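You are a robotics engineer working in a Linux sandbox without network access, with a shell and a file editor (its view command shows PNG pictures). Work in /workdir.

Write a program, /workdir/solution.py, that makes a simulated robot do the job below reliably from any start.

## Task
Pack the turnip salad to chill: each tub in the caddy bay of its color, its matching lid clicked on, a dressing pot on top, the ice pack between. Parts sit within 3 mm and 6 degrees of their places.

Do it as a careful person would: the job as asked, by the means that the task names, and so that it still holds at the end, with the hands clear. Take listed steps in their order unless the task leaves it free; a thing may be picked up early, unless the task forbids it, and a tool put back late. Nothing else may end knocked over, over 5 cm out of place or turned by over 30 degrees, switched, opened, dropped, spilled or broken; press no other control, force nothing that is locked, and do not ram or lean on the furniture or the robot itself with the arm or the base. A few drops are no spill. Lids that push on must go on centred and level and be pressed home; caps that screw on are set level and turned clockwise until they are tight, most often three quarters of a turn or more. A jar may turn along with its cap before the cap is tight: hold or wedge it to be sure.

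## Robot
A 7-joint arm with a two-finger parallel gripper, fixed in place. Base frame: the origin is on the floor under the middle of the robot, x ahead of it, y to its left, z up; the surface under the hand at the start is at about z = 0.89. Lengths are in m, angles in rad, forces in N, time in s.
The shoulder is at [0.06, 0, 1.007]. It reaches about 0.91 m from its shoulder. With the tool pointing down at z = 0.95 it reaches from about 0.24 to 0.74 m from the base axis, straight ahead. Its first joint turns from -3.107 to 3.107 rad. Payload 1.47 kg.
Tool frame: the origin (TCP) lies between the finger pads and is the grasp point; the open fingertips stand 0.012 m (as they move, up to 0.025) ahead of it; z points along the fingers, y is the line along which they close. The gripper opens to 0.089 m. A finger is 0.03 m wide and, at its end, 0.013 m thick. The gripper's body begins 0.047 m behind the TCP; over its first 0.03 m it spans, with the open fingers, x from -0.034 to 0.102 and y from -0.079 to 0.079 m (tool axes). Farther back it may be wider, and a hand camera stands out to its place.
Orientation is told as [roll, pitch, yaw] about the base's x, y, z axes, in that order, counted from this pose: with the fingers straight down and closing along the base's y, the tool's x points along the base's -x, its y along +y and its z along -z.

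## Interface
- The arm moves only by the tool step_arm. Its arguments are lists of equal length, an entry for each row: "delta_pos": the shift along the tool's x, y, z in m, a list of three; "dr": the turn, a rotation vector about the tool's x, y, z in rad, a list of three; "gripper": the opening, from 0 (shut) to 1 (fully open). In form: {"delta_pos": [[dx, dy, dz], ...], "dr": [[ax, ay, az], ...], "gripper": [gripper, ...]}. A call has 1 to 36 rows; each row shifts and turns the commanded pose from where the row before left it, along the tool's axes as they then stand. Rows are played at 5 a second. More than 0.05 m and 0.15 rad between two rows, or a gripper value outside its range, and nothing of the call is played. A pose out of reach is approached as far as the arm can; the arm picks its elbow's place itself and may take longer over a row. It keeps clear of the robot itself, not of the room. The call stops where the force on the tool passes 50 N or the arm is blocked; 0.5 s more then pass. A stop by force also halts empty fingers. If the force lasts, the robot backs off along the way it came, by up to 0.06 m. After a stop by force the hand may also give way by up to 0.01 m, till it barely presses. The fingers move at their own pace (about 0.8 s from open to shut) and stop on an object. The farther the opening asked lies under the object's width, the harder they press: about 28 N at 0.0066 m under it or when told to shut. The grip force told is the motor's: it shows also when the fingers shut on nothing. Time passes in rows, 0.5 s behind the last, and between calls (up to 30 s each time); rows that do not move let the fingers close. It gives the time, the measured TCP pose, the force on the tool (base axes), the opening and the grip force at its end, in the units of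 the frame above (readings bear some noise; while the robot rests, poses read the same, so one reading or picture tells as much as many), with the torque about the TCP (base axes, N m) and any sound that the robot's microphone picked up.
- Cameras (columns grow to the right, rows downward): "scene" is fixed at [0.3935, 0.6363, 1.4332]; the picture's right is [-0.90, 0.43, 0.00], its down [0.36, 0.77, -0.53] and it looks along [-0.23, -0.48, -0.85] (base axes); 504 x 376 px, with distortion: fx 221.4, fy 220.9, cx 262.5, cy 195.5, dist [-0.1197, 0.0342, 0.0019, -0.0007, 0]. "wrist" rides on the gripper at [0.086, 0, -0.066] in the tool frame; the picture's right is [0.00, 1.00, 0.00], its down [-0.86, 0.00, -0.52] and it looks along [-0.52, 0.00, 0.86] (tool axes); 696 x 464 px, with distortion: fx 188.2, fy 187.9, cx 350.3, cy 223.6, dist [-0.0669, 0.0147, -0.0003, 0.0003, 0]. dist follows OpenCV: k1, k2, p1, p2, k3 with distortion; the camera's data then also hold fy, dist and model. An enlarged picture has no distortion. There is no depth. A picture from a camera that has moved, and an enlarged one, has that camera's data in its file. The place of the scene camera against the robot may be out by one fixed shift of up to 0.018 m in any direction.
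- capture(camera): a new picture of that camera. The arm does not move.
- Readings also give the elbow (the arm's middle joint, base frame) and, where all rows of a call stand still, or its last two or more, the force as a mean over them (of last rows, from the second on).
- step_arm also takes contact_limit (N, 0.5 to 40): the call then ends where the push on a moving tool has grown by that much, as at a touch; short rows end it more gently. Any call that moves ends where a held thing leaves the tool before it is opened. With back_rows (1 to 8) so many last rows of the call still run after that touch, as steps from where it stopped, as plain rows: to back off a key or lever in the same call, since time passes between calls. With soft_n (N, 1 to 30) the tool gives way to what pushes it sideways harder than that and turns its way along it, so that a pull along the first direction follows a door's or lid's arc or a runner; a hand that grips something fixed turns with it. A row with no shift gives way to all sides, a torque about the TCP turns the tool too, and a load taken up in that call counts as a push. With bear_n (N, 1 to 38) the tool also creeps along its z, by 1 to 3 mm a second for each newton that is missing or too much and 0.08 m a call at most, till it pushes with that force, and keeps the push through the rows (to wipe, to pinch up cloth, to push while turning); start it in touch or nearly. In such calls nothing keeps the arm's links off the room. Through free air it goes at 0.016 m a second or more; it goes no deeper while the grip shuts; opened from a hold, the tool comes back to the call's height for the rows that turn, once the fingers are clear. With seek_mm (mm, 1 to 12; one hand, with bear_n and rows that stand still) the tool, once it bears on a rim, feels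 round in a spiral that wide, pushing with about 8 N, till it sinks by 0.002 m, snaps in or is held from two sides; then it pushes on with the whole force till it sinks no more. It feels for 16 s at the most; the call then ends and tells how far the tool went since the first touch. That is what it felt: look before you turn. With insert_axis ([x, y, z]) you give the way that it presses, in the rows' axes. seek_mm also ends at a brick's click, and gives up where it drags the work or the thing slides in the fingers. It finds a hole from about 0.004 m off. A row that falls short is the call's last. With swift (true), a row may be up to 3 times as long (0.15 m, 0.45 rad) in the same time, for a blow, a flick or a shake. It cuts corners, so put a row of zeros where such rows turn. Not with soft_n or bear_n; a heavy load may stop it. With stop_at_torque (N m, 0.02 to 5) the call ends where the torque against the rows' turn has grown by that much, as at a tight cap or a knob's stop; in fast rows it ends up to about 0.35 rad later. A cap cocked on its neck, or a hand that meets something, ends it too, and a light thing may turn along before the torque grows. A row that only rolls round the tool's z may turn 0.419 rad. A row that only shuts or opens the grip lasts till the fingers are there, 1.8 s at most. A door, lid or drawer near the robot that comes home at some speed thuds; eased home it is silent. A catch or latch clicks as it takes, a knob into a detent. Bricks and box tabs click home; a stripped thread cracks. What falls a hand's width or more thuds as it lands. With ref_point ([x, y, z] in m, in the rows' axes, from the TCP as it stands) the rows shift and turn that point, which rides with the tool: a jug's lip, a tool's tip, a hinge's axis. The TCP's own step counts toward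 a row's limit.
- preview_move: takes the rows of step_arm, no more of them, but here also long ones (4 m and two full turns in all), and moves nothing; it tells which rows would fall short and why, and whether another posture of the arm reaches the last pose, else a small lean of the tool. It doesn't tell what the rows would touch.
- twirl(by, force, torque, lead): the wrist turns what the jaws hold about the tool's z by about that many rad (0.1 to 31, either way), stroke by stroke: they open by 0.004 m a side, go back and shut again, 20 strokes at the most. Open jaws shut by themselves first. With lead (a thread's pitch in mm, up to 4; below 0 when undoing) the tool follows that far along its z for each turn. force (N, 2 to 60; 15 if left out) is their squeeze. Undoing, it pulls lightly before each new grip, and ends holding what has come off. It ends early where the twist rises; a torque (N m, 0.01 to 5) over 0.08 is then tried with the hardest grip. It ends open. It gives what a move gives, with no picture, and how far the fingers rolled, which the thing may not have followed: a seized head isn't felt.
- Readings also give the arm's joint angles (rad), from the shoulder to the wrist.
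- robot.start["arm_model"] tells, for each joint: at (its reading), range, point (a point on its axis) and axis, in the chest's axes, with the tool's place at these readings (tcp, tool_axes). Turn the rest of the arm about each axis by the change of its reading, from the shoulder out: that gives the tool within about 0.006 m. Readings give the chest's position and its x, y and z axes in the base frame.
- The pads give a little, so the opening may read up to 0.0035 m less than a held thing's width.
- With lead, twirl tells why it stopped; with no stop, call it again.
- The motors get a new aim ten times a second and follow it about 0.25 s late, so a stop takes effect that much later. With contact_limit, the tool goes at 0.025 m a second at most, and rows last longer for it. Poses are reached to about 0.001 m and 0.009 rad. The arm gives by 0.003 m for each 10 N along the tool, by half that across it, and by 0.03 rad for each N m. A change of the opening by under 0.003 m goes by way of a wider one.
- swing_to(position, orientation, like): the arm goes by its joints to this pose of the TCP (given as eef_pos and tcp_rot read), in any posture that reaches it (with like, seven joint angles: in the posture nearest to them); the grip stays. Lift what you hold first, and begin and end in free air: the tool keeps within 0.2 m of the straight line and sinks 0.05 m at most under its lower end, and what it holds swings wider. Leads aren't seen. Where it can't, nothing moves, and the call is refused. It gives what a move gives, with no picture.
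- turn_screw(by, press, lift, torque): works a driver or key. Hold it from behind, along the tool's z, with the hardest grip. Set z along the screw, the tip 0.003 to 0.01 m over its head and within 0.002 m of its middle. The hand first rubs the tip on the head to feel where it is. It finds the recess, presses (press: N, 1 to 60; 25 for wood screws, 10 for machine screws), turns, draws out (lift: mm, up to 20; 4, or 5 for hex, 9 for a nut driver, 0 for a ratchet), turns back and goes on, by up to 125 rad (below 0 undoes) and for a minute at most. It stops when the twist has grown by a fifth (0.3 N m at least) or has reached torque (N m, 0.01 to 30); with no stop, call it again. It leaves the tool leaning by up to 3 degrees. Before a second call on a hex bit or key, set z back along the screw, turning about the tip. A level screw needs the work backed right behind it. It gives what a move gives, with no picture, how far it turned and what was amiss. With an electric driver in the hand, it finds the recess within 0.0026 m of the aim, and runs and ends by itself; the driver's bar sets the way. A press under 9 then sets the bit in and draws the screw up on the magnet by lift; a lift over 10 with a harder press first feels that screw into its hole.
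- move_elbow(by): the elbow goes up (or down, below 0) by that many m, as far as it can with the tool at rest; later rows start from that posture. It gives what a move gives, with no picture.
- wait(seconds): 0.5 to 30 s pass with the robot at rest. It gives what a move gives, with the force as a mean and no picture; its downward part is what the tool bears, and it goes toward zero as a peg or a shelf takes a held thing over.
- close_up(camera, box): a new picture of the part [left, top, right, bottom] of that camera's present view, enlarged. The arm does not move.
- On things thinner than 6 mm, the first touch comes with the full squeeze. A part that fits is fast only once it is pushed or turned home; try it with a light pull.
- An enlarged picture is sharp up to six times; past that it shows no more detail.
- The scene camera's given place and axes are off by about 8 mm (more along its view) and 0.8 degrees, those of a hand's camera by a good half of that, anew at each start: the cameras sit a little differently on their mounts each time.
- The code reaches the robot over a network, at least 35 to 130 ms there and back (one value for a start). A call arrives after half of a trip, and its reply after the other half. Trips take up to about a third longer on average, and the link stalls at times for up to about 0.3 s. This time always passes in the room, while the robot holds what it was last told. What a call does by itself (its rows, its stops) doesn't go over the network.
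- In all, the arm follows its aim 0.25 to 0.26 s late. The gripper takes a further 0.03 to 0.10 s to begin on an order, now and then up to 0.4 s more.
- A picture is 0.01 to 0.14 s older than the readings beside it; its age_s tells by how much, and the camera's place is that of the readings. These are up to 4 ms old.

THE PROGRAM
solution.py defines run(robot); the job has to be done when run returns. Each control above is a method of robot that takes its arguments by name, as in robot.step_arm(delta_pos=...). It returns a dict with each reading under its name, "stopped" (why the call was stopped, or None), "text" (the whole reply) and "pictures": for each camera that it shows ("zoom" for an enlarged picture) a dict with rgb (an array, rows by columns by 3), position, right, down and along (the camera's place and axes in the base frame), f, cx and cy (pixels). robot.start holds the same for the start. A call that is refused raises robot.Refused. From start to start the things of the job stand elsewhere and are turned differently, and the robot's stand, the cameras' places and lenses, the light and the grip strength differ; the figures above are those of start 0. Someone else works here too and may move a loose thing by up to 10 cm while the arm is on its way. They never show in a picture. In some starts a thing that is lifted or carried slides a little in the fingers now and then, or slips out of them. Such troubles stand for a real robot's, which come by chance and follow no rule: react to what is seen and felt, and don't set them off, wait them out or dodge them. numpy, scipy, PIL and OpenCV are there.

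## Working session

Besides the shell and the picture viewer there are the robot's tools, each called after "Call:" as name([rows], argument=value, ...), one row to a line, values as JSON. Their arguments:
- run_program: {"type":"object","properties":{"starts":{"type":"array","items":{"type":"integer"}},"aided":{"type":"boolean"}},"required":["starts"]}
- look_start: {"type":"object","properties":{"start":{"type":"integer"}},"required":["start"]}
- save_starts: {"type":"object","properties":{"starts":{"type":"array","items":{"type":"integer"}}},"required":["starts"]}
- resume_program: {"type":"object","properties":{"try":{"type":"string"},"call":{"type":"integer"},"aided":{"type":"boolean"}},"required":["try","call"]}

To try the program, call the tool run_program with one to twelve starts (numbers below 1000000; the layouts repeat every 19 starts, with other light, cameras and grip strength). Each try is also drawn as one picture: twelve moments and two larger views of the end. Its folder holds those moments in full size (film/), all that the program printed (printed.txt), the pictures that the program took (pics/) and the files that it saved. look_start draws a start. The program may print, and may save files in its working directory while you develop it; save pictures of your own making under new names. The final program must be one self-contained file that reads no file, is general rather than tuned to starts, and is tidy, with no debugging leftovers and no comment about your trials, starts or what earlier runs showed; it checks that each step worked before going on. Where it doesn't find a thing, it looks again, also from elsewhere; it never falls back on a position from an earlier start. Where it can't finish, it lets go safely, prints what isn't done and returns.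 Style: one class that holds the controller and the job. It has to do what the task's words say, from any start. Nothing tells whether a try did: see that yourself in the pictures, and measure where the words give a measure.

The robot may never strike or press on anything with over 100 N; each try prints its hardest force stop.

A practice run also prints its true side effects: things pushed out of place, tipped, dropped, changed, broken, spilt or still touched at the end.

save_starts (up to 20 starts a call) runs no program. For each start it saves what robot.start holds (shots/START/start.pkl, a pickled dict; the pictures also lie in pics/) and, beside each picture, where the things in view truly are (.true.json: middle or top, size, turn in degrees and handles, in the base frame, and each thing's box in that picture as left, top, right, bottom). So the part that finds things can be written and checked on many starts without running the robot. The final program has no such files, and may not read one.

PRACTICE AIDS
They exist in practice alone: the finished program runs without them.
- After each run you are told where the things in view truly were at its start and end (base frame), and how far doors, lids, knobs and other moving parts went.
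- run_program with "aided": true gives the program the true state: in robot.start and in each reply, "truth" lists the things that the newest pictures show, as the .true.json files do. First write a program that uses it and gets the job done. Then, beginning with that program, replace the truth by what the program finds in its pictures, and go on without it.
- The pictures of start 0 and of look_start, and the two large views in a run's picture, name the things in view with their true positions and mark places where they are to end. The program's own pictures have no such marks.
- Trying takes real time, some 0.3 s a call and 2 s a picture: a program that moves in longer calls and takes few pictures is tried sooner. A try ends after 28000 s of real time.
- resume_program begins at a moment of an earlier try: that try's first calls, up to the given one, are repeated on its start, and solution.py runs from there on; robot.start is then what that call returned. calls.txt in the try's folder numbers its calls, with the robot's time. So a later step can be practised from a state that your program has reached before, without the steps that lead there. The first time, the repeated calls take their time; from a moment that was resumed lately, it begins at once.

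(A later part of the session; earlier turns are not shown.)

View /workdir/v/a.png

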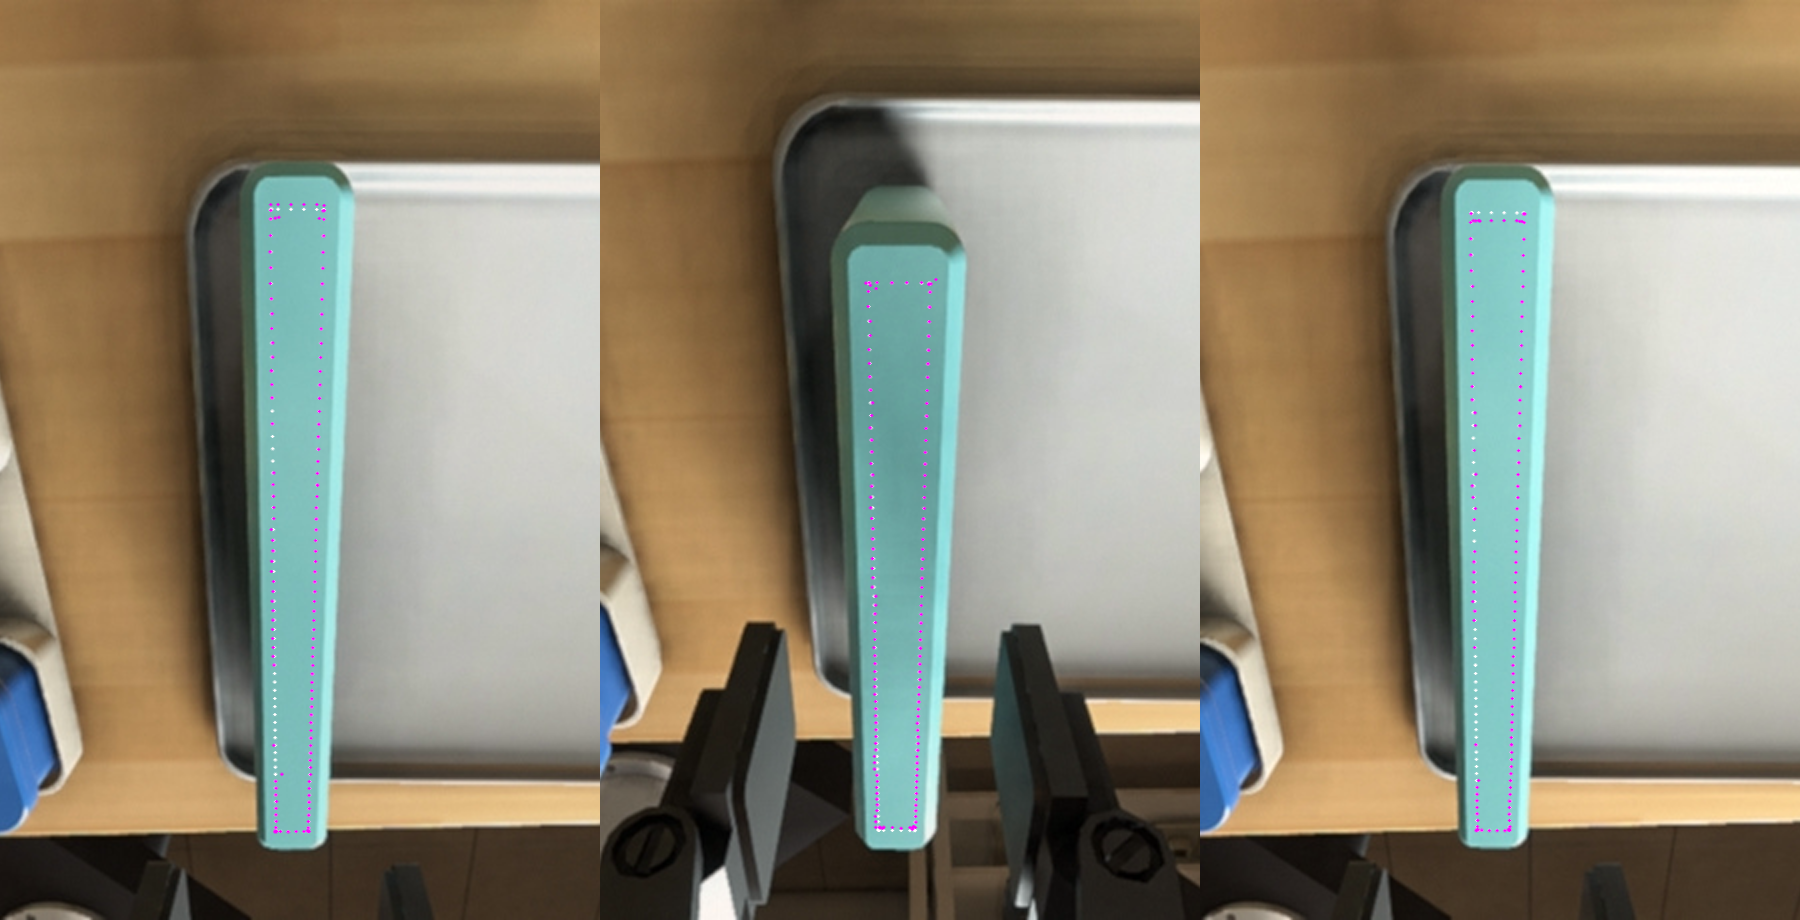

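```bash
cd /workdir && cat build.sh && wc -l src/*.py && cat src/c_job.py
```

```text
#!/bin/bash
cd /workdir
if [ "$1" = final ]; then cat src/a_model.py src/b_hand.py src/c_job.py > solution.py
else cat src/a_model.py src/b_hand.py src/c_job.py src/dev.py $@ > solution.py; fi
python3 -c "import ast;ast.parse(open('solution.py').read())"
  410 src/a_model.py
   62 src/b_hand.py
  698 src/c_job.py
   95 src/dev.py
   19 src/t_fault.py
   16 src/t_search.py
   13 src/t_shift.py
   15 src/x_geo.py
 1328 total


# ---------------------------------------------------------------- controller and job

LOOSE = (0.01, 0.01, 0.01, 0.15, 0.15, 0.2)          # doubt about a part that may lie any way
LEVEL = (0.01, 0.01, 3e-4, 1e-4, 1e-4, 0.2)          # doubt about a part that stands on a known floor
PINCHED = (0.003, 0.0005, 0.003, 0.02, 0.05, 0.02)   # doubt about a part between the pads
HANGING = (1e-4, 1e-4, 0.003, 1e-4, 1e-4, 1e-4)      # doubt about the ice pack, which hangs plumb from them
# Per part: the least template score and the least share of fitting outline that count as seeing it.
CONVINCING = {"bay": (0.6, 0.3), "tub": (0.45, 0.5), "lid": (0.55, 0.5), "pot": (0.6, 0.5), "ice": (0.35, 0.3)}
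ATTEMPTS = 6


def new_part(kind, colour, name, base=None):
    """What is known of a part; base is the part that it is to stand on."""
    return SimpleNamespace(kind=kind, colour=colour, name=name, base=base,
                           pose=None, packed=kind == "bay", clicked=False, attempts=0)


class SaladPacker:
    """Moves the arm, keeps track of the parts and packs them. A step that fails raises RuntimeError."""

    def __init__(self, robot):
        self.robot = robot
        self.read(robot.start)
        self.opening = FULL_OPENING
        self.shoulder = np.add(robot.start["chest position"], robot.start["arm_model"]["point"][1])
        self.lens = robot.start["pictures"]["wrist"]
        self.mount = np.linalg.inv(self.tool) @ camera_pose(self.lens)
        self.counter = COUNTER
        self.caddy = None
        self.bays = {c: new_part("bay", c, f"{c} bay") for c in COLOURS}
        self.tubs = {c: new_part("tub", c, f"{c} tub", self.bays[c]) for c in COLOURS}
        self.lids = {c: new_part("lid", c, f"{c} lid", self.tubs[c]) for c in COLOURS}
        self.pots = {c: new_part("pot", "white", f"pot for the {c} lid", self.lids[c]) for c in COLOURS}
        self.ice = new_part("ice", "mint", "ice pack")
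        self.loose = [*self.tubs.values(), *self.lids.values(), *self.pots.values(), self.ice]
        self.parts = [*self.bays.values(), *self.loose]
        self.held = None
        self.grip = None     # the held part's pose in the tool's frame
        self.origin = None   # the tool's pose when it took the held part

    # ------------------------------------------------------------ motion

    def read(self, reply):
        self.reply = reply
        self.tool = pose(reply["eef_pos"], *reply["tcp_rot"][::-1]) @ DOWN

    def play(self, shifts, turns, **options):
        """Plays rows; tells whether they all ran. Raises if the held part has gone."""
        gripper = float(np.clip(self.opening / FULL_OPENING, 0, 1))
        for first in range(0, len(shifts), 36):
            rows = slice(first, first + 36)
            self.read(self.robot.step_arm(
                delta_pos=np.asarray(shifts[rows]).tolist(), dr=np.asarray(turns[rows]).tolist(),
                gripper=[gripper] * len(shifts[rows]), **options))
            if self.held and self.reply["width"] < JAWS[self.held.kind][0] - 0.008:
                self.lose()
            if self.reply["stopped"] or "out of reach" in self.reply["text"]:
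                return False
        return True

    def lose(self):
        """Notes that the held part has fallen onto whatever is below it."""
        part, place = self.held, self.tool @ self.grip
        place = pose(place[:3, 3], yaw_of(place))
        part.pose = raised(place, -max(0, self.headroom(apply(place, skin(part.kind)), 0)))
        self.held = None
        raise RuntimeError(f"the {part.name} slipped out of the fingers")

    def wrist(self, tool):
        """From the shoulder to the wrist's bend."""
        return apply(tool, np.array([0, 0, -WRIST_BACK])) - self.shoulder

    def bearing(self, tool):
        """Where the first joint stands for this pose while the elbow is above the arm."""
        return np.arctan2(*self.wrist(tool)[1::-1])

    def twist(self, tool):
        """About where the last joint stands for this pose."""
        return wrap(self.bearing(tool) - tool_angles(tool)[0] - np.pi)

    def stretch(self, tool):
        out = self.wrist(tool)
        axial = out @ tool[:3, 2]
        return np.hypot(axial, np.linalg.norm(out - axial * tool[:3, 2]) - WRIST_ASIDE)

    def reachable(self, tool):
        return (0.26 < self.stretch(tool) < STRETCH and np.linalg.norm(self.wrist(tool)[:2]) > 0.19
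                and abs(self.twist(tool)) < TWIST)

    def between(self, start, end, shares):
        """Poses on the straight line, turning the way that keeps the last joint off its stop."""
        first, last = tool_angles(start), tool_angles(end)
        twist = self.twist(start)
        if start is self.tool:
            twist = self.reply["joint angles"][6] + wrap(twist - self.reply["joint angles"][6])
        about = twist - self.twist(end)
        last[0] = first[0] + about + wrap(last[0] - first[0] - about)
        shift = end[:3, 3] - start[:3, 3]
        return [pose(start[:3, 3] + s * shift, *(first + s * (last - first))) @ DOWN for s in shares]

    def glide(self, *legs, pace=0.04, **options):
        """Moves through lists of poses, with a pause behind each list; tells whether nothing stopped it."""
        shifts, turns, start = [], [], self.tool
        for leg in legs:
            for end in leg:
                probes = self.between(start, end, np.linspace(0, 1, 9))
                turn = sum(np.linalg.norm(turn_between(a, b)) for a, b in zip(probes, probes[1:]))
                count = int(max(np.linalg.norm(end[:3, 3] - start[:3, 3]) / pace, turn / 0.14)) + 1
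                poses = self.between(start, end, np.linspace(0, 1, count + 1))
                shifts += [unapply(a, b[:3, 3]) for a, b in zip(poses, poses[1:])]
                turns += [turn_between(a, b) for a, b in zip(poses, poses[1:])]
                start = end
            shifts.append(np.zeros(3))
            turns.append(np.zeros(3))
        return self.play(shifts, turns, **options)

    def shift(self, step, **options):
        """Shifts the commanded pose by a step in the base's axes, without turning."""
        count = int(np.linalg.norm(step) / 0.02) + 1
        return self.play([np.asarray(step) @ self.tool[:3, :3] / count] * count, np.zeros((count, 3)), **options)

    def trim(self, target, tolerance):
        """Corrects what the joints' friction leaves of the way to the target."""
        for _ in range(7):
            error = target[:3, 3] - self.tool[:3, 3]
            if np.linalg.norm(error[:2]) < tolerance and abs(error[2]) < 0.0007:
                return
            self.shift(0.7 * error)

    def jaws(self, opening):
        self.opening = opening
        self.play(np.zeros((3, 3)), np.zeros((3, 3)))

    def follow(self, end):
        """Goes to a pose, over all that is known to stand in the way."""
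        way = self.route(self.tool, end, self.held, self.grip)
        if way is None:
            raise RuntimeError("found no clear way in reach")
        if not self.glide(*way, pace=0.03 if self.held else 0.045):
            reason = self.reply["stopped"] or "out of reach"
            self.jaws(self.opening)
            raise RuntimeError(f"the arm stopped on its way: {reason}")

    def aloft(self, tool):
        """A pose in reach near this one that is well above the parts."""
        free = raised(tool, max(0, self.counter + (0.25 if self.held else 0.19) - tool[2, 3]))
        while self.stretch(free) > STRETCH - 0.02:
            free = pose(-0.01 * unit(self.wrist(free) * (1, 1, 0))) @ free
        return free

    def unwind(self):
        """Brings the elbow back above the arm, in free air, once it has drifted aside."""
        if abs(self.reply["joint angles"][0] - self.bearing(self.tool)) < (1.6 if self.held else 0.6):
            return
        free = self.aloft(self.tool)
        self.follow(free)
        with suppress(self.robot.Refused):
            self.read(self.robot.swing_to(
                position=free[:3, 3].tolist(), orientation=tool_angles(free)[::-1].tolist(),
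                like=[float(self.bearing(free)), 0, 0, 1.7, 0, 1.4, float(self.twist(free))]))

    def travel(self, end):
        """Goes to a pose; to a far one in hops round the shoulder, which a straight line would pass too near."""
        self.unwind()
        while abs(turn := self.bearing(end) - self.bearing(self.tool)) > 1.5:
            self.follow(self.aloft(pose(self.shoulder, turn / 2) @ pose(-self.shoulder) @ self.tool))
            self.unwind()
        self.follow(end)

    # ------------------------------------------------------------ planning

    def headroom(self, points, margin, ignore=()):
        """How far the points may sink till they come within margin of the counter or a known part."""
        room = points[:, 2].min() - self.counter - margin
        low, high = points[:, :2].min(axis=0) - 0.11, points[:, :2].max(axis=0) + 0.11
        for part in self.parts:
            if part.pose is None or part is self.held or any(part is other for other in ignore):
                continue
            if np.any(part.pose[:2, 3] < low) or np.any(part.pose[:2, 3] > high):
                continue
            local = unapply(part.pose, points)
            for prism in SOLIDS[part.kind]:
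                over = outside(prism, local[:, 0], local[:, 1]) < margin
                if over.any():
                    room = min(room, local[over, 2].min() - prism.high - margin)
        return room

    def hover(self, tool):
        """The pose straight above this one in which the fingers are clear of everything."""
        return raised(tool, max(0.02, -self.headroom(apply(tool, hand_skin(0.0)), 0.013)))

    def route(self, start, end, part=None, grip=None):
        """Legs up, across and down to end, as low as is clear and as high as the arm reaches; or None."""
        body = hand_skin(round(self.opening, 3))
        if part:
            body = np.vstack([hand_skin(JAWS[part.kind][0]), apply(grip, skin(part.kind))])
        count = int(apart(start, end) / 0.02 + abs(self.twist(start) - self.twist(end)) / 0.2) + 2
        poses = self.between(start, end, np.linspace(0, 1, count))
        floors, ceilings = [], []
        for tool in poses:
            points = apply(tool, body)
            room = min(self.headroom(points, 0.012, [part]), points[:, 2].min() - self.counter - 0.025)
            lifts = (h for h in np.arange(0.16, -0.16, -0.005) if self.stretch(raised(tool, h)) < STRETCH + 0.006)
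            floors.append(tool[2, 3] - room)
            ceilings.append(tool[2, 3] + next(lifts, -INF))
        if np.any(np.greater(floors, ceilings)):
            return None
        cruise = max(floors)
        if not part and apart(start, end) > 0.12:
            cruise = max(cruise, self.counter + 0.15)
        heights = np.minimum(np.maximum(cruise, [tool[2, 3] for tool in poses]), ceilings)
        across = [raised(tool, height - tool[2, 3]) for tool, height in zip(poses, heights)]
        bends = np.flatnonzero(np.abs(np.diff(heights, 2)) > 0.001) + 1
        up = [[across[0]]] if abs(heights[0] - start[2, 3]) > 0.002 else []
        down = [[end]] if abs(heights[-1] - end[2, 3]) > 0.002 else []
        return up + [[across[i] for i in (*bends, -1)]] + down

    def viewpoint(self, point, height, like=None, radius=0.0):
        """A tool pose, turned as little as can be from like, whose camera shows the radius round the point."""
        yaw, pitch, roll = tool_angles(self.tool if like is None else like)
        inward = np.append(unit(self.shoulder[:2] - point[:2]), 0)
        pitches = [pitch] if self.held else [pitch, 0, 0.15, 0.3, 0.45, 0.6]
        body = hand_skin(round(self.reply["width"], 3))
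        if self.held:
            body = np.vstack([body, apply(self.grip, skin(self.held.kind))])
        options = itertools.product(np.arange(-12, 12) * np.pi / 12, pitches, np.arange(0, 0.25, 0.02))
        for turn, lean, back in sorted(options, key=lambda o: abs(o[0]) + 2 * abs(o[1] - pitch) + 40 * o[2]):
            tool = pose(yaw=yaw + turn, pitch=lean, roll=roll if self.held else 0) @ DOWN
            ahead = max(0, radius - height * np.tan(0.25 + lean)) * tool[:3, 0] * (1, 1, 0)
            tool[:3, 3] = point + (0, 0, height) + ahead + back * inward - apply(tool, self.mount[:3, 3])
            if self.reachable(tool):
                tool = raised(tool, max(0, -self.headroom(apply(tool, body), 0.013)))
                if self.reachable(tool):
                    return tool
        raise RuntimeError("found no place to look from")

    def tops(self):
        """For each bay, the uppermost of the bay, its tub and its lid that is in place."""
        return [next(p for p in (self.lids[c], self.tubs[c], self.bays[c]) if p.packed) for c in COLOURS]

    def seat(self, part):
        """The pose that a part has when it is packed."""
        if part.base:
            return raised(part.base.pose, RISE[part.kind])
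        middle = middle_of([top.pose for top in self.tops()])
        return raised(middle, self.counter + BAY_FLOOR - middle[2, 3])

    def plan(self, part):
        """The grasp (in the part's frame) that suits both the part's place and its seat best."""
        _, wide, free = JAWS[part.kind]
        seat, entry = self.seat(part), ENTRY[part.kind]
        turns = np.arange(0, 2 * np.pi, np.pi / 6 if part.kind == "pot" else np.pi)
        options = []
        for cost, grasp in grasps(part.kind):
            pick = part.pose @ grasp
            if not self.reachable(raised(pick, 0.025)):
                continue
            for turn in turns:
                drop = seat @ pose(yaw=turn) @ grasp
                if self.reachable(raised(drop, entry + 0.02)):
                    twists = self.twist(self.tool), self.twist(pick), self.twist(drop)
                    options.append((cost + 0.1 * (np.abs(np.diff(twists)).sum() + abs(twists[1])), grasp, pick, drop))
        options.sort(key=lambda option: option[0])
        for margin in (0.005, 0.002, 0.0):
            for _, grasp, pick, drop in options:
                if (self.headroom(apply(pick, hand_skin(wide)), margin, [part, part.base]) > 0
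                        and self.headroom(apply(drop, hand_skin(free)), min(margin, 0.002), [part, part.base]) > 0
                        and self.reachable(self.hover(pick))
                        and self.route(pick, raised(drop, entry + 0.015), part, np.linalg.inv(grasp))):
                    return grasp
        raise RuntimeError(f"found no free grasp on the {part.name}")
< truncated lines 289-410 >
...if part.pose is not None and self.look_at(part, like):
            return
        if self.held:
            raise RuntimeError(f"the {part.name} does not show where it was")
        if part.packed:
            if self.find_caddy(self.caddy[:2, 3], 2) and self.look_at(part, like):
                return
            if part.kind == "bay" or part.clicked:
                raise RuntimeError(f"the {part.name} can't be made out")
            part.packed = False
        last = part.pose
        for centre in self.lookouts((self.caddy if last is None else last)[:2, 3]):
            view = self.overlook(centre)
            for rise in (0, 0.025, 0.05):
                part.pose = self.discover(view, part, centre, rise=rise)
                if part.pose is not None:
                    break
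            if part.pose is not None and self.look_at(part, like):
                return
            part.pose = last
        raise RuntimeError(f"the {part.name} is nowhere to be seen")

    # ------------------------------------------------------------ getting to know the counter

    def caddy_hint(self):
        """About where the scene camera shows the bays; below the hand if it shows none."""
        scene = self.robot.start["pictures"]["scene"]
        view, here = make_view(scene, camera_pose(scene)), self.tool[:2, 3]
        spots = [spot(view, "bay", colour, here, 0.6, self.counter + BAY_FLOOR) for colour in COLOURS]
        hints = [found[0][1][:2, 3] for found in spots if found and found[0][0] > 0.5]
        return np.median(hints, axis=0) if hints else here

    def find_caddy(self, near, views=None):
        """Seeks the caddy by what shows in its bays; tells whether it was found."""
        for centre in itertools.islice(self.lookouts(near), views):
            for radius in (0.27, 0.15):
                view = self.overlook(centre)
                seen = [(top, self.discover(view, top, centre, radius)) for top in self.tops()]
                seen = [(top, place) for top, place in seen if place is not None]
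                if not seen:
                    break
                if self.note_caddy(*zip(*seen)):
                    return True
                centre = np.median([place[:2, 3] for _, place in seen], axis=0)
        return False

    def note_caddy(self, tops, places):
        """Takes in where the bays' tops were seen, and moves all that is packed along; tells whether they agree."""
        if self.caddy is None:
            if len(tops) < 4 or not all(0.07 < apart(place, middle_of(places)) < 0.09 for place in places):
                return False
            for bay, place in zip(tops, places):
                bay.pose = place
        change = planar_change([top.pose for top in tops], places)
        if len(tops) < 3 or any(apart(change @ top.pose, place) > 0.01 for top, place in zip(tops, places)):
            return False
        for part in self.parts:
            if part.packed:
                part.pose = change @ part.pose
        self.caddy = middle_of([bay.pose for bay in self.bays.values()])
        return True

    def sight_bays(self):
        """Views the bays from several sides; gives the edges that were met, in the camera's frame."""
        middle, sights = self.caddy[:3, 3], []
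        for turn, pitch in ((0, 0.5), (1.6, 0.0), (0, -0.1), (-1.6, 0.0), (-1.6, 0.5)):
            like = pose(yaw=self.facing(middle) + turn, pitch=pitch) @ DOWN
            self.travel(self.viewpoint(middle, 0.21, like, 0.085))
            view = self.picture(np.vstack([apply(bay.pose, skin("bay")) for bay in self.bays.values()]))
            for index, bay in enumerate(self.bays.values()):
                doubt = (0.01, 0.01, 0.005, 0.02, 0.02, 0.1)
                result = fit(self.screen(view, bay), "bay", bay.colour, bay.pose, doubt, 0.012)
                edges = find_edges(view, "bay", bay.colour, result.pose, 0.001)
                if result.score > 0.45 and edges:
                    sights.append(SimpleNamespace(
                        index=index, tool=view.tool, points=edges.points[edges.found],
                        met=unapply(view.camera, edges.met[edges.found]),
                        across=edges.across[edges.found] @ view.camera[:3, :3]))
        return sights

    def calibrate(self):
        """Solves the camera's mount, the counter's height and the bays' places together."""
        bays, sights = list(self.bays.values()), self.sight_bays()
        if len(sights) < 12:
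            raise RuntimeError("the bays did not show well enough to calibrate the camera")

        def places(x):
            """x holds the mount's error (6), the counter's (1), and x, y, yaw and edge bias for each bay."""
            return [pose((*bay.pose[:2, 3] + row[:2], self.counter + BAY_FLOOR + x[6]), yaw_of(bay.pose) + row[2])
                    for bay, row in zip(bays, x[7:].reshape(4, 4))]

        def errors(x):
            mount, poses = nudged(self.mount, x[:6]), places(x)
            rows = [np.sum((unapply(s.tool @ mount, apply(poses[s.index], s.points)) - s.met) * s.across, axis=1)
                    + x[10 + 4 * s.index] for s in sights]
            return np.append(np.concatenate(rows) / 0.0003, x[:7] / (0.005, 0.005, 0.005, 0.01, 0.01, 0.01, 0.0003))

        solution = least_squares(errors, np.zeros(23), loss="soft_l1", x_scale=0.001)
        if np.percentile(np.abs(solution.fun), 85) > 2:
            raise RuntimeError("the views of the bays do not agree")
        for bay, place in zip(bays, places(solution.x)):
            bay.pose = place
        self.mount = nudged(self.mount, solution.x[:6])
        self.counter += solution.x[6]
        self.caddy = middle_of([bay.pose for bay in bays])

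    def survey(self):
        """Looks over the counter till every loose part has been seen."""
        for centre in self.lookouts(self.caddy[:2, 3]):
            view = self.overlook(centre)
            for part in self.loose:
                if part.pose is None:
                    part.pose = self.discover(view, part, centre)
            if all(part.pose is not None for part in self.loose):
                return

    def prepare(self):
        """Finds everything. The ice pack is the tallest thing in the way, so it gets a close look."""
        if not self.find_caddy(self.caddy_hint() if self.caddy is None else self.caddy[:2, 3]):
            raise RuntimeError("the caddy is nowhere to be seen")
        self.calibrate()
        self.survey()
        self.attempt(self.locate, self.ice)

    # ------------------------------------------------------------ picking and placing

    def pick(self, part):
        width, wide, _ = JAWS[part.kind]
        grasp = self.plan(part)
        target = part.pose @ grasp
        self.travel(self.hover(target))
        check = fit(self.screen(self.picture_of(part.kind, part.pose), part), part.kind, part.colour, part.pose, LEVEL)
        if check.score < 0.5 or apart(check.pose, part.pose) > 0.003:
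            raise RuntimeError(f"the {part.name} has moved")
        if not self.glide([raised(target, 0.003)], contact_limit=4):
            self.shift((0, 0, 0.03))
            raise RuntimeError(f"the fingers met something on their way round the {part.name}")
        self.trim(target, 0.0008)
        self.jaws(0)
        if abs(self.reply["width"] - width) > 0.004:
            self.jaws(wide)
            self.shift((0, 0, 0.03))
            raise RuntimeError(f"the fingers did not close on the {part.name}")
        self.held, self.origin, self.grip = part, self.tool, np.linalg.inv(self.tool) @ part.pose
        self.grip[1, 3] = 0

    def check_grip(self):
        """Measures how the held part lies in the fingers now."""
        part = self.held
        view = self.screen(self.picture_of(part.kind, self.tool @ self.grip, 0.015), part)
        best, doubt = SimpleNamespace(score=0.0), HANGING if part is self.ice else PINCHED
        sways = (0,) if part is self.ice else (0, -1, 1)
        for slide, sink, turn in itertools.product(sways, (0, 0.005, 0.01), sways):
            guess = nudged(self.tool, (0.006 * slide, 0, sink, 0, 0.15 * turn, 0)) @ self.grip
            result = fit(view, part.kind, part.colour, guess, doubt, 0.004, self.tool)
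            if result.score > best.score + 0.03:
                best = result
            if best.score > 0.9:
                break
        if best.score < CONVINCING[part.kind][1]:
            raise RuntimeError(f"the {part.name} can't be made out in the fingers")
        self.grip = np.linalg.inv(self.tool) @ best.pose

    def drop_pose(self, part):
        """The tool pose that puts the held part on its seat with the least turning."""
        seat, grasp, turns = self.seat(part), np.linalg.inv(self.grip), (0, np.pi)
        if part.kind == "pot":
            turns = yaw_of(self.tool @ self.grip) - yaw_of(seat) + np.arange(12) * np.pi / 6
        drops = [seat @ pose(yaw=turn) @ grasp for turn in turns]
        drops.sort(key=lambda drop: abs(self.twist(drop) - self.twist(self.tool)))
        for margin in (0.002, 0.0):
            for drop in drops:
                if (self.reachable(raised(drop, ENTRY[part.kind] + 0.015))
                        and self.headroom(apply(drop, hand_skin(JAWS[part.kind][2])), margin, [part.base]) > 0):
                    return drop
        raise RuntimeError(f"found no free way to set the {part.name} down")

    def place(self, part):
        above = ENTRY[part.kind] + 0.015
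        for _ in range(3):
            if part.base:
                self.locate(part.base, self.drop_pose(part))
            self.travel(raised(self.drop_pose(part), above))
            self.check_grip()
            drop = self.drop_pose(part)
            if self.lower(part, drop):
                return self.let_go()
            self.shift((0, 0, max(0.01, drop[2, 3] + above - self.tool[2, 3])))
        raise RuntimeError(f"the {part.name} does not go into its place")

    def lower(self, part, drop):
        """Lowers the held part onto its seat; tells whether it got there."""
        entry = raised(drop, ENTRY[part.kind] + 0.002)
        if not self.glide([entry], contact_limit=3):
            return False
        self.trim(entry, 0.0005)
        if part.kind == "tub":
            near = raised(drop, 0.004)
            if not self.shift(near[:3, 3] - self.tool[:3, 3], contact_limit=3):
                return False
            self.trim(near, 0.0005)
        self.shift((0, 0, drop[2, 3] - 0.006 - self.tool[2, 3]), contact_limit=3)
        if self.tool[2, 3] - drop[2, 3] > (0.006 if part is self.ice else 0.004):
            return False
        return part.kind != "lid" or self.press(part)

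    def press(self, lid):
        """Presses the held lid down till it is heard to click; tells whether it did."""
        for _ in range(10):
            if "snap" in self.reply["text"] or self.reply["wrist_force"][2] > 30:
                break
            self.shift((0, 0, -0.002))
        lid.clicked = "snap" in self.reply["text"]
        self.shift((0, 0, max(0.0, self.reply["wrist_force"][2] - 1) * 0.0003))
        lid.clicked |= "snap" in self.reply["text"]
        return lid.clicked

    def let_go(self):
        part, self.held = self.held, None
        part.pose = self.tool @ self.grip
        self.jaws(JAWS[part.kind][2])
        self.shift(raised(self.hover(self.tool), 0.005)[:3, 3] - self.tool[:3, 3])

    def put_back(self):
        """Sets the held part down where it was taken from, or right here if the arm can't get there."""
        with suppress(RuntimeError, self.robot.Refused):
            self.travel(raised(self.origin, 0.015))
        with suppress(RuntimeError):
            if self.held:
                self.shift((0, 0, self.counter - (self.tool @ self.grip)[2, 3]), contact_limit=3)
                self.let_go()

    # ------------------------------------------------------------ the job

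    def seated(self, part):
        """Whether the part was last seen in its place. A lid must have clicked, and then can't be far off."""
        seat, slack = self.seat(part), 2 if part.clicked else 1
        turned = 0 if part.kind == "pot" else abs(wrap(yaw_of(part.pose) - yaw_of(seat), np.pi))
        return ((part.kind != "lid" or part.clicked) and apart(part.pose, seat) < 0.0025 * slack
                and abs(part.pose[2, 3] - seat[2, 3]) < 0.003 * slack and max(turned, tilt_of(part.pose)) < 0.08)

    def pack(self, part):
        part.attempts += 1
        self.opening = JAWS[part.kind][1]
        if part is self.ice:
            for top in self.tops():
                self.locate(top)
        like = None
        if part.pose is not None:
            with suppress(RuntimeError):
                like = part.pose @ self.plan(part)
        self.locate(part, like)
        if not self.seated(part) and not part.clicked:
            missed = self.attempt(self.pick, part) and not self.attempt(self.place, part)
            self.locate(part)
            if missed and part.base and apart(part.pose, part.base.pose) > 0.07:
                self.locate(part.base)
        part.packed = self.seated(part)
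        if not part.packed:
            raise RuntimeError(f"the {part.name} does not sit in its place")
        print(f"packed the {part.name}")

    def inspect(self):
        """Looks once more at the packed parts that lie loose on top."""
        for part in (*self.pots.values(), self.ice):
            if part.packed:
                self.locate(part)
                part.packed = self.seated(part)

    def next_part(self):
        """The next part to pack, in the job's order; one that failed waits for others, which may be in its way."""
        ready = [part for part in self.loose
                 if not part.packed and part.attempts < ATTEMPTS and (part.base is None or part.base.packed)]
        return min(ready, default=None, key=lambda part: (
            part is self.ice, part.attempts // 3, list(JAWS).index(part.kind), part.attempts))

    def attempt(self, step, *arguments):
        """Runs a step; tells whether it worked, and empties the hand if it did not."""
        try:
            step(*arguments)
        except (RuntimeError, self.robot.Refused) as trouble:
            print(trouble)
            if self.held:
                self.put_back()
            return False
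        return True

    def withdraw(self):
        if self.caddy is not None:
            self.travel(self.viewpoint(self.caddy[:3, 3], 0.31))

    def run(self):
        if any(self.attempt(self.prepare) for _ in range(3)):
            while self.next_part():
                self.attempt(self.pack, self.next_part())
                if not self.next_part():
                    self.attempt(self.inspect)
        self.attempt(self.withdraw)
        left = [part.name for part in self.loose if not part.packed]
        print("not packed: " + ", ".join(left) if left else "everything is packed")


def run(robot):
    SaladPacker(robot).run()
```

```bash
cd /workdir && sed -n 286,412p src/c_job.py
```

```text
        box = [int(v) for v in (*(middle - half), *(middle + half))]
        view = make_view(self.robot.close_up(camera="wrist", box=box)["pictures"]["zoom"], camera)
        view.tool = self.tool
        view.hand = [(self.tool @ pose(centre), prism) for centre, prism in hand_boxes(self.reply["width"])[:-1]]
        return view

    def picture_of(self, kind, place, margin=0.025):
        points = skin(kind)
        return self.picture(apply(place, points + margin * np.sign(points) * (1, 1, 0)))

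    def screen(self, view, part):
        """Notes in the view what may stand between the camera and this part."""
        view.blockers = list(view.hand)
        for other in self.parts:
            place = self.tool @ self.grip if other is self.held else other.pose
            if other is part or place is None:
                continue
            if other.kind == "bay" and (part.kind == "bay" or part.pose is None or apart(place, part.pose) < 0.02):
                continue
            view.blockers += [(place, prism) for prism in SOLIDS[other.kind]]
        return view

    def floors(self, part, place):
        """The heights at which the part can stand at this place, each with a bonus for how likely it is."""
        if part.packed:
            return [(self.counter + BAY_FLOOR if part.kind == "bay" else self.seat(part)[2, 3], 0.1)]
        if part.base:
            stands = [raised(other.pose, RISE[part.kind]) for other in self.parts
                      if other.kind == part.base.kind and other.pose is not None and other is not self.held]
        else:
            stands = [self.seat(part)]
        return ([(stand[2, 3], 0.1) for stand in stands if apart(stand, place) < 0.012]
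                or [(self.counter + TRAY_FLOOR, 0.1), (self.counter, 0.0)])

    def measure(self, view, part, guess):
        """Fits the part near the guess: level on a floor, unless the picture shows otherwise."""
        self.screen(view, part)
        free = fit(view, part.kind, part.colour, guess, LOOSE)
        sunk = free.pose[2, 3] < self.counter - 0.003
        options = [(0 if sunk else free.score - 0.2 * ramp(free.score, 0.3, 0.7), free)]
        beside = [guess @ pose((x, y, 0)) for x, y in itertools.product((-0.002, 0.002), repeat=2)]
        for rough in (guess, free.pose, *beside):
            for floor, bonus in self.floors(part, rough):
                level = fit(view, part.kind, part.colour, standing(view, part.kind, rough, floor), LEVEL, 0.005)
                level.pose = standing(view, part.kind, level.pose, floor)
                options.append((level.score + bonus, level))
            merit, best = max(options, key=lambda option: option[0])
            if merit > 1:
                break
        if part.kind == "pot" and not capped(view, best.pose):
            best.score = 0.0
        return best

    def update(self, view, part):
        """Measures the part where it was last seen; tells whether it is there."""
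        result = self.measure(view, part, part.pose)
        if result.score < 0.55 or result.spread > 0.001:
            return False
        part.pose = result.pose
        return True

    def discover(self, view, part, centre, radius=0.27, rise=0.0):
        """The part's pose if a wide view shows it round centre, about so far above its usual floor; or None."""
        least_rough, least_fit = CONVINCING[part.kind]
        taken = [p.pose for p in self.loose if part.kind == "pot" and p is not part and p.pose is not None]
        floor = rise + (self.floors(part, None)[0][0] if part.packed else self.counter + TRAY_FLOOR)
        found = []
        for rough, guess in spot(view, part.kind, part.colour, centre, radius, floor):
            if rough > least_rough and all(apart(guess, other) > 0.025 for other in taken):
                result = self.measure(view, part, guess)
                if result.score > least_fit and result.spread < 0.005:
                    found.append((result.score + rough, result.pose))
        return max(found, key=lambda find: find[0])[1] if found else None

    def overlook(self, centre):
        """A wide view of the counter round centre, from as near above it as the empty hand gets."""
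        point = np.append(centre, self.counter)
        with suppress(RuntimeError):
            self.travel(self.viewpoint(point, 0.31, pose(yaw=self.facing(point), pitch=0.45) @ DOWN))
        return self.picture(point + 0.21 * loop(1, 1, 1, 0, 0.2)[0])

    def facing(self, point):
        """The yaw that has the camera on the hand's far side, and square to the caddy once that is known."""
        out = point - self.shoulder
        yaw = np.arctan2(out[1], out[0]) + np.pi
        return yaw if self.caddy is None else yaw + wrap(yaw_of(self.caddy) + np.pi / 2 - yaw, np.pi)

    def lookouts(self, near):
        """Places on the counter to search: near, round it, beyond the caddy's ends, then in arcs."""
        yield near
        if self.caddy is not None:
            for along in (-0.3, 0.3):
                yield apply(self.caddy, np.array([along, 0, 0]))[:2]
        for angle in np.arange(3) * 2 * np.pi / 3:
            yield near + 0.09 * np.array([np.cos(angle), np.sin(angle)])
        out = (near if self.caddy is None else self.caddy[:2, 3]) - self.shoulder[:2]
        for distance in (0.62, 0.45):
            for turn in (0.75, -0.6, 0.35, -0.25, 1.15, -1.0):
                angle = np.clip(np.arctan2(out[1], out[0]) + turn, -1.2, 1.9)
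                yield self.shoulder[:2] + distance * np.array([np.cos(angle), np.sin(angle)])

    def look_at(self, part, like=None):
        """Measures the part from above; tells whether it is where it was last seen."""
        rim = OUTLINES[part.kind][0]
        self.travel(self.viewpoint(apply(part.pose, np.array([0, 0, rim.z])), 0.16, like, 0 if self.held else rim.a))
        return self.update(self.picture_of(part.kind, part.pose), part)

    def locate(self, part, like=None):
        """Measures the part from above; if it is not where it was, an empty hand searches for it."""
        if part.pose is not None and self.look_at(part, like):
            return
        if self.held:
            raise RuntimeError(f"the {part.name} does not show where it was")
        if part.packed:
            if self.find_caddy(self.caddy[:2, 3], 2) and self.look_at(part, like):
                return
            if part.kind == "bay" or part.clicked:
                raise RuntimeError(f"the {part.name} can't be made out")
            part.packed = False
        last = part.pose
        for centre in self.lookouts((self.caddy if last is None else last)[:2, 3]):
            view = self.overlook(centre)
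            for rise in (0, 0.025, 0.05):
                part.pose = self.discover(view, part, centre, rise=rise)
                if part.pose is not None:
                    break
            if part.pose is not None and self.look_at(part, like):
```

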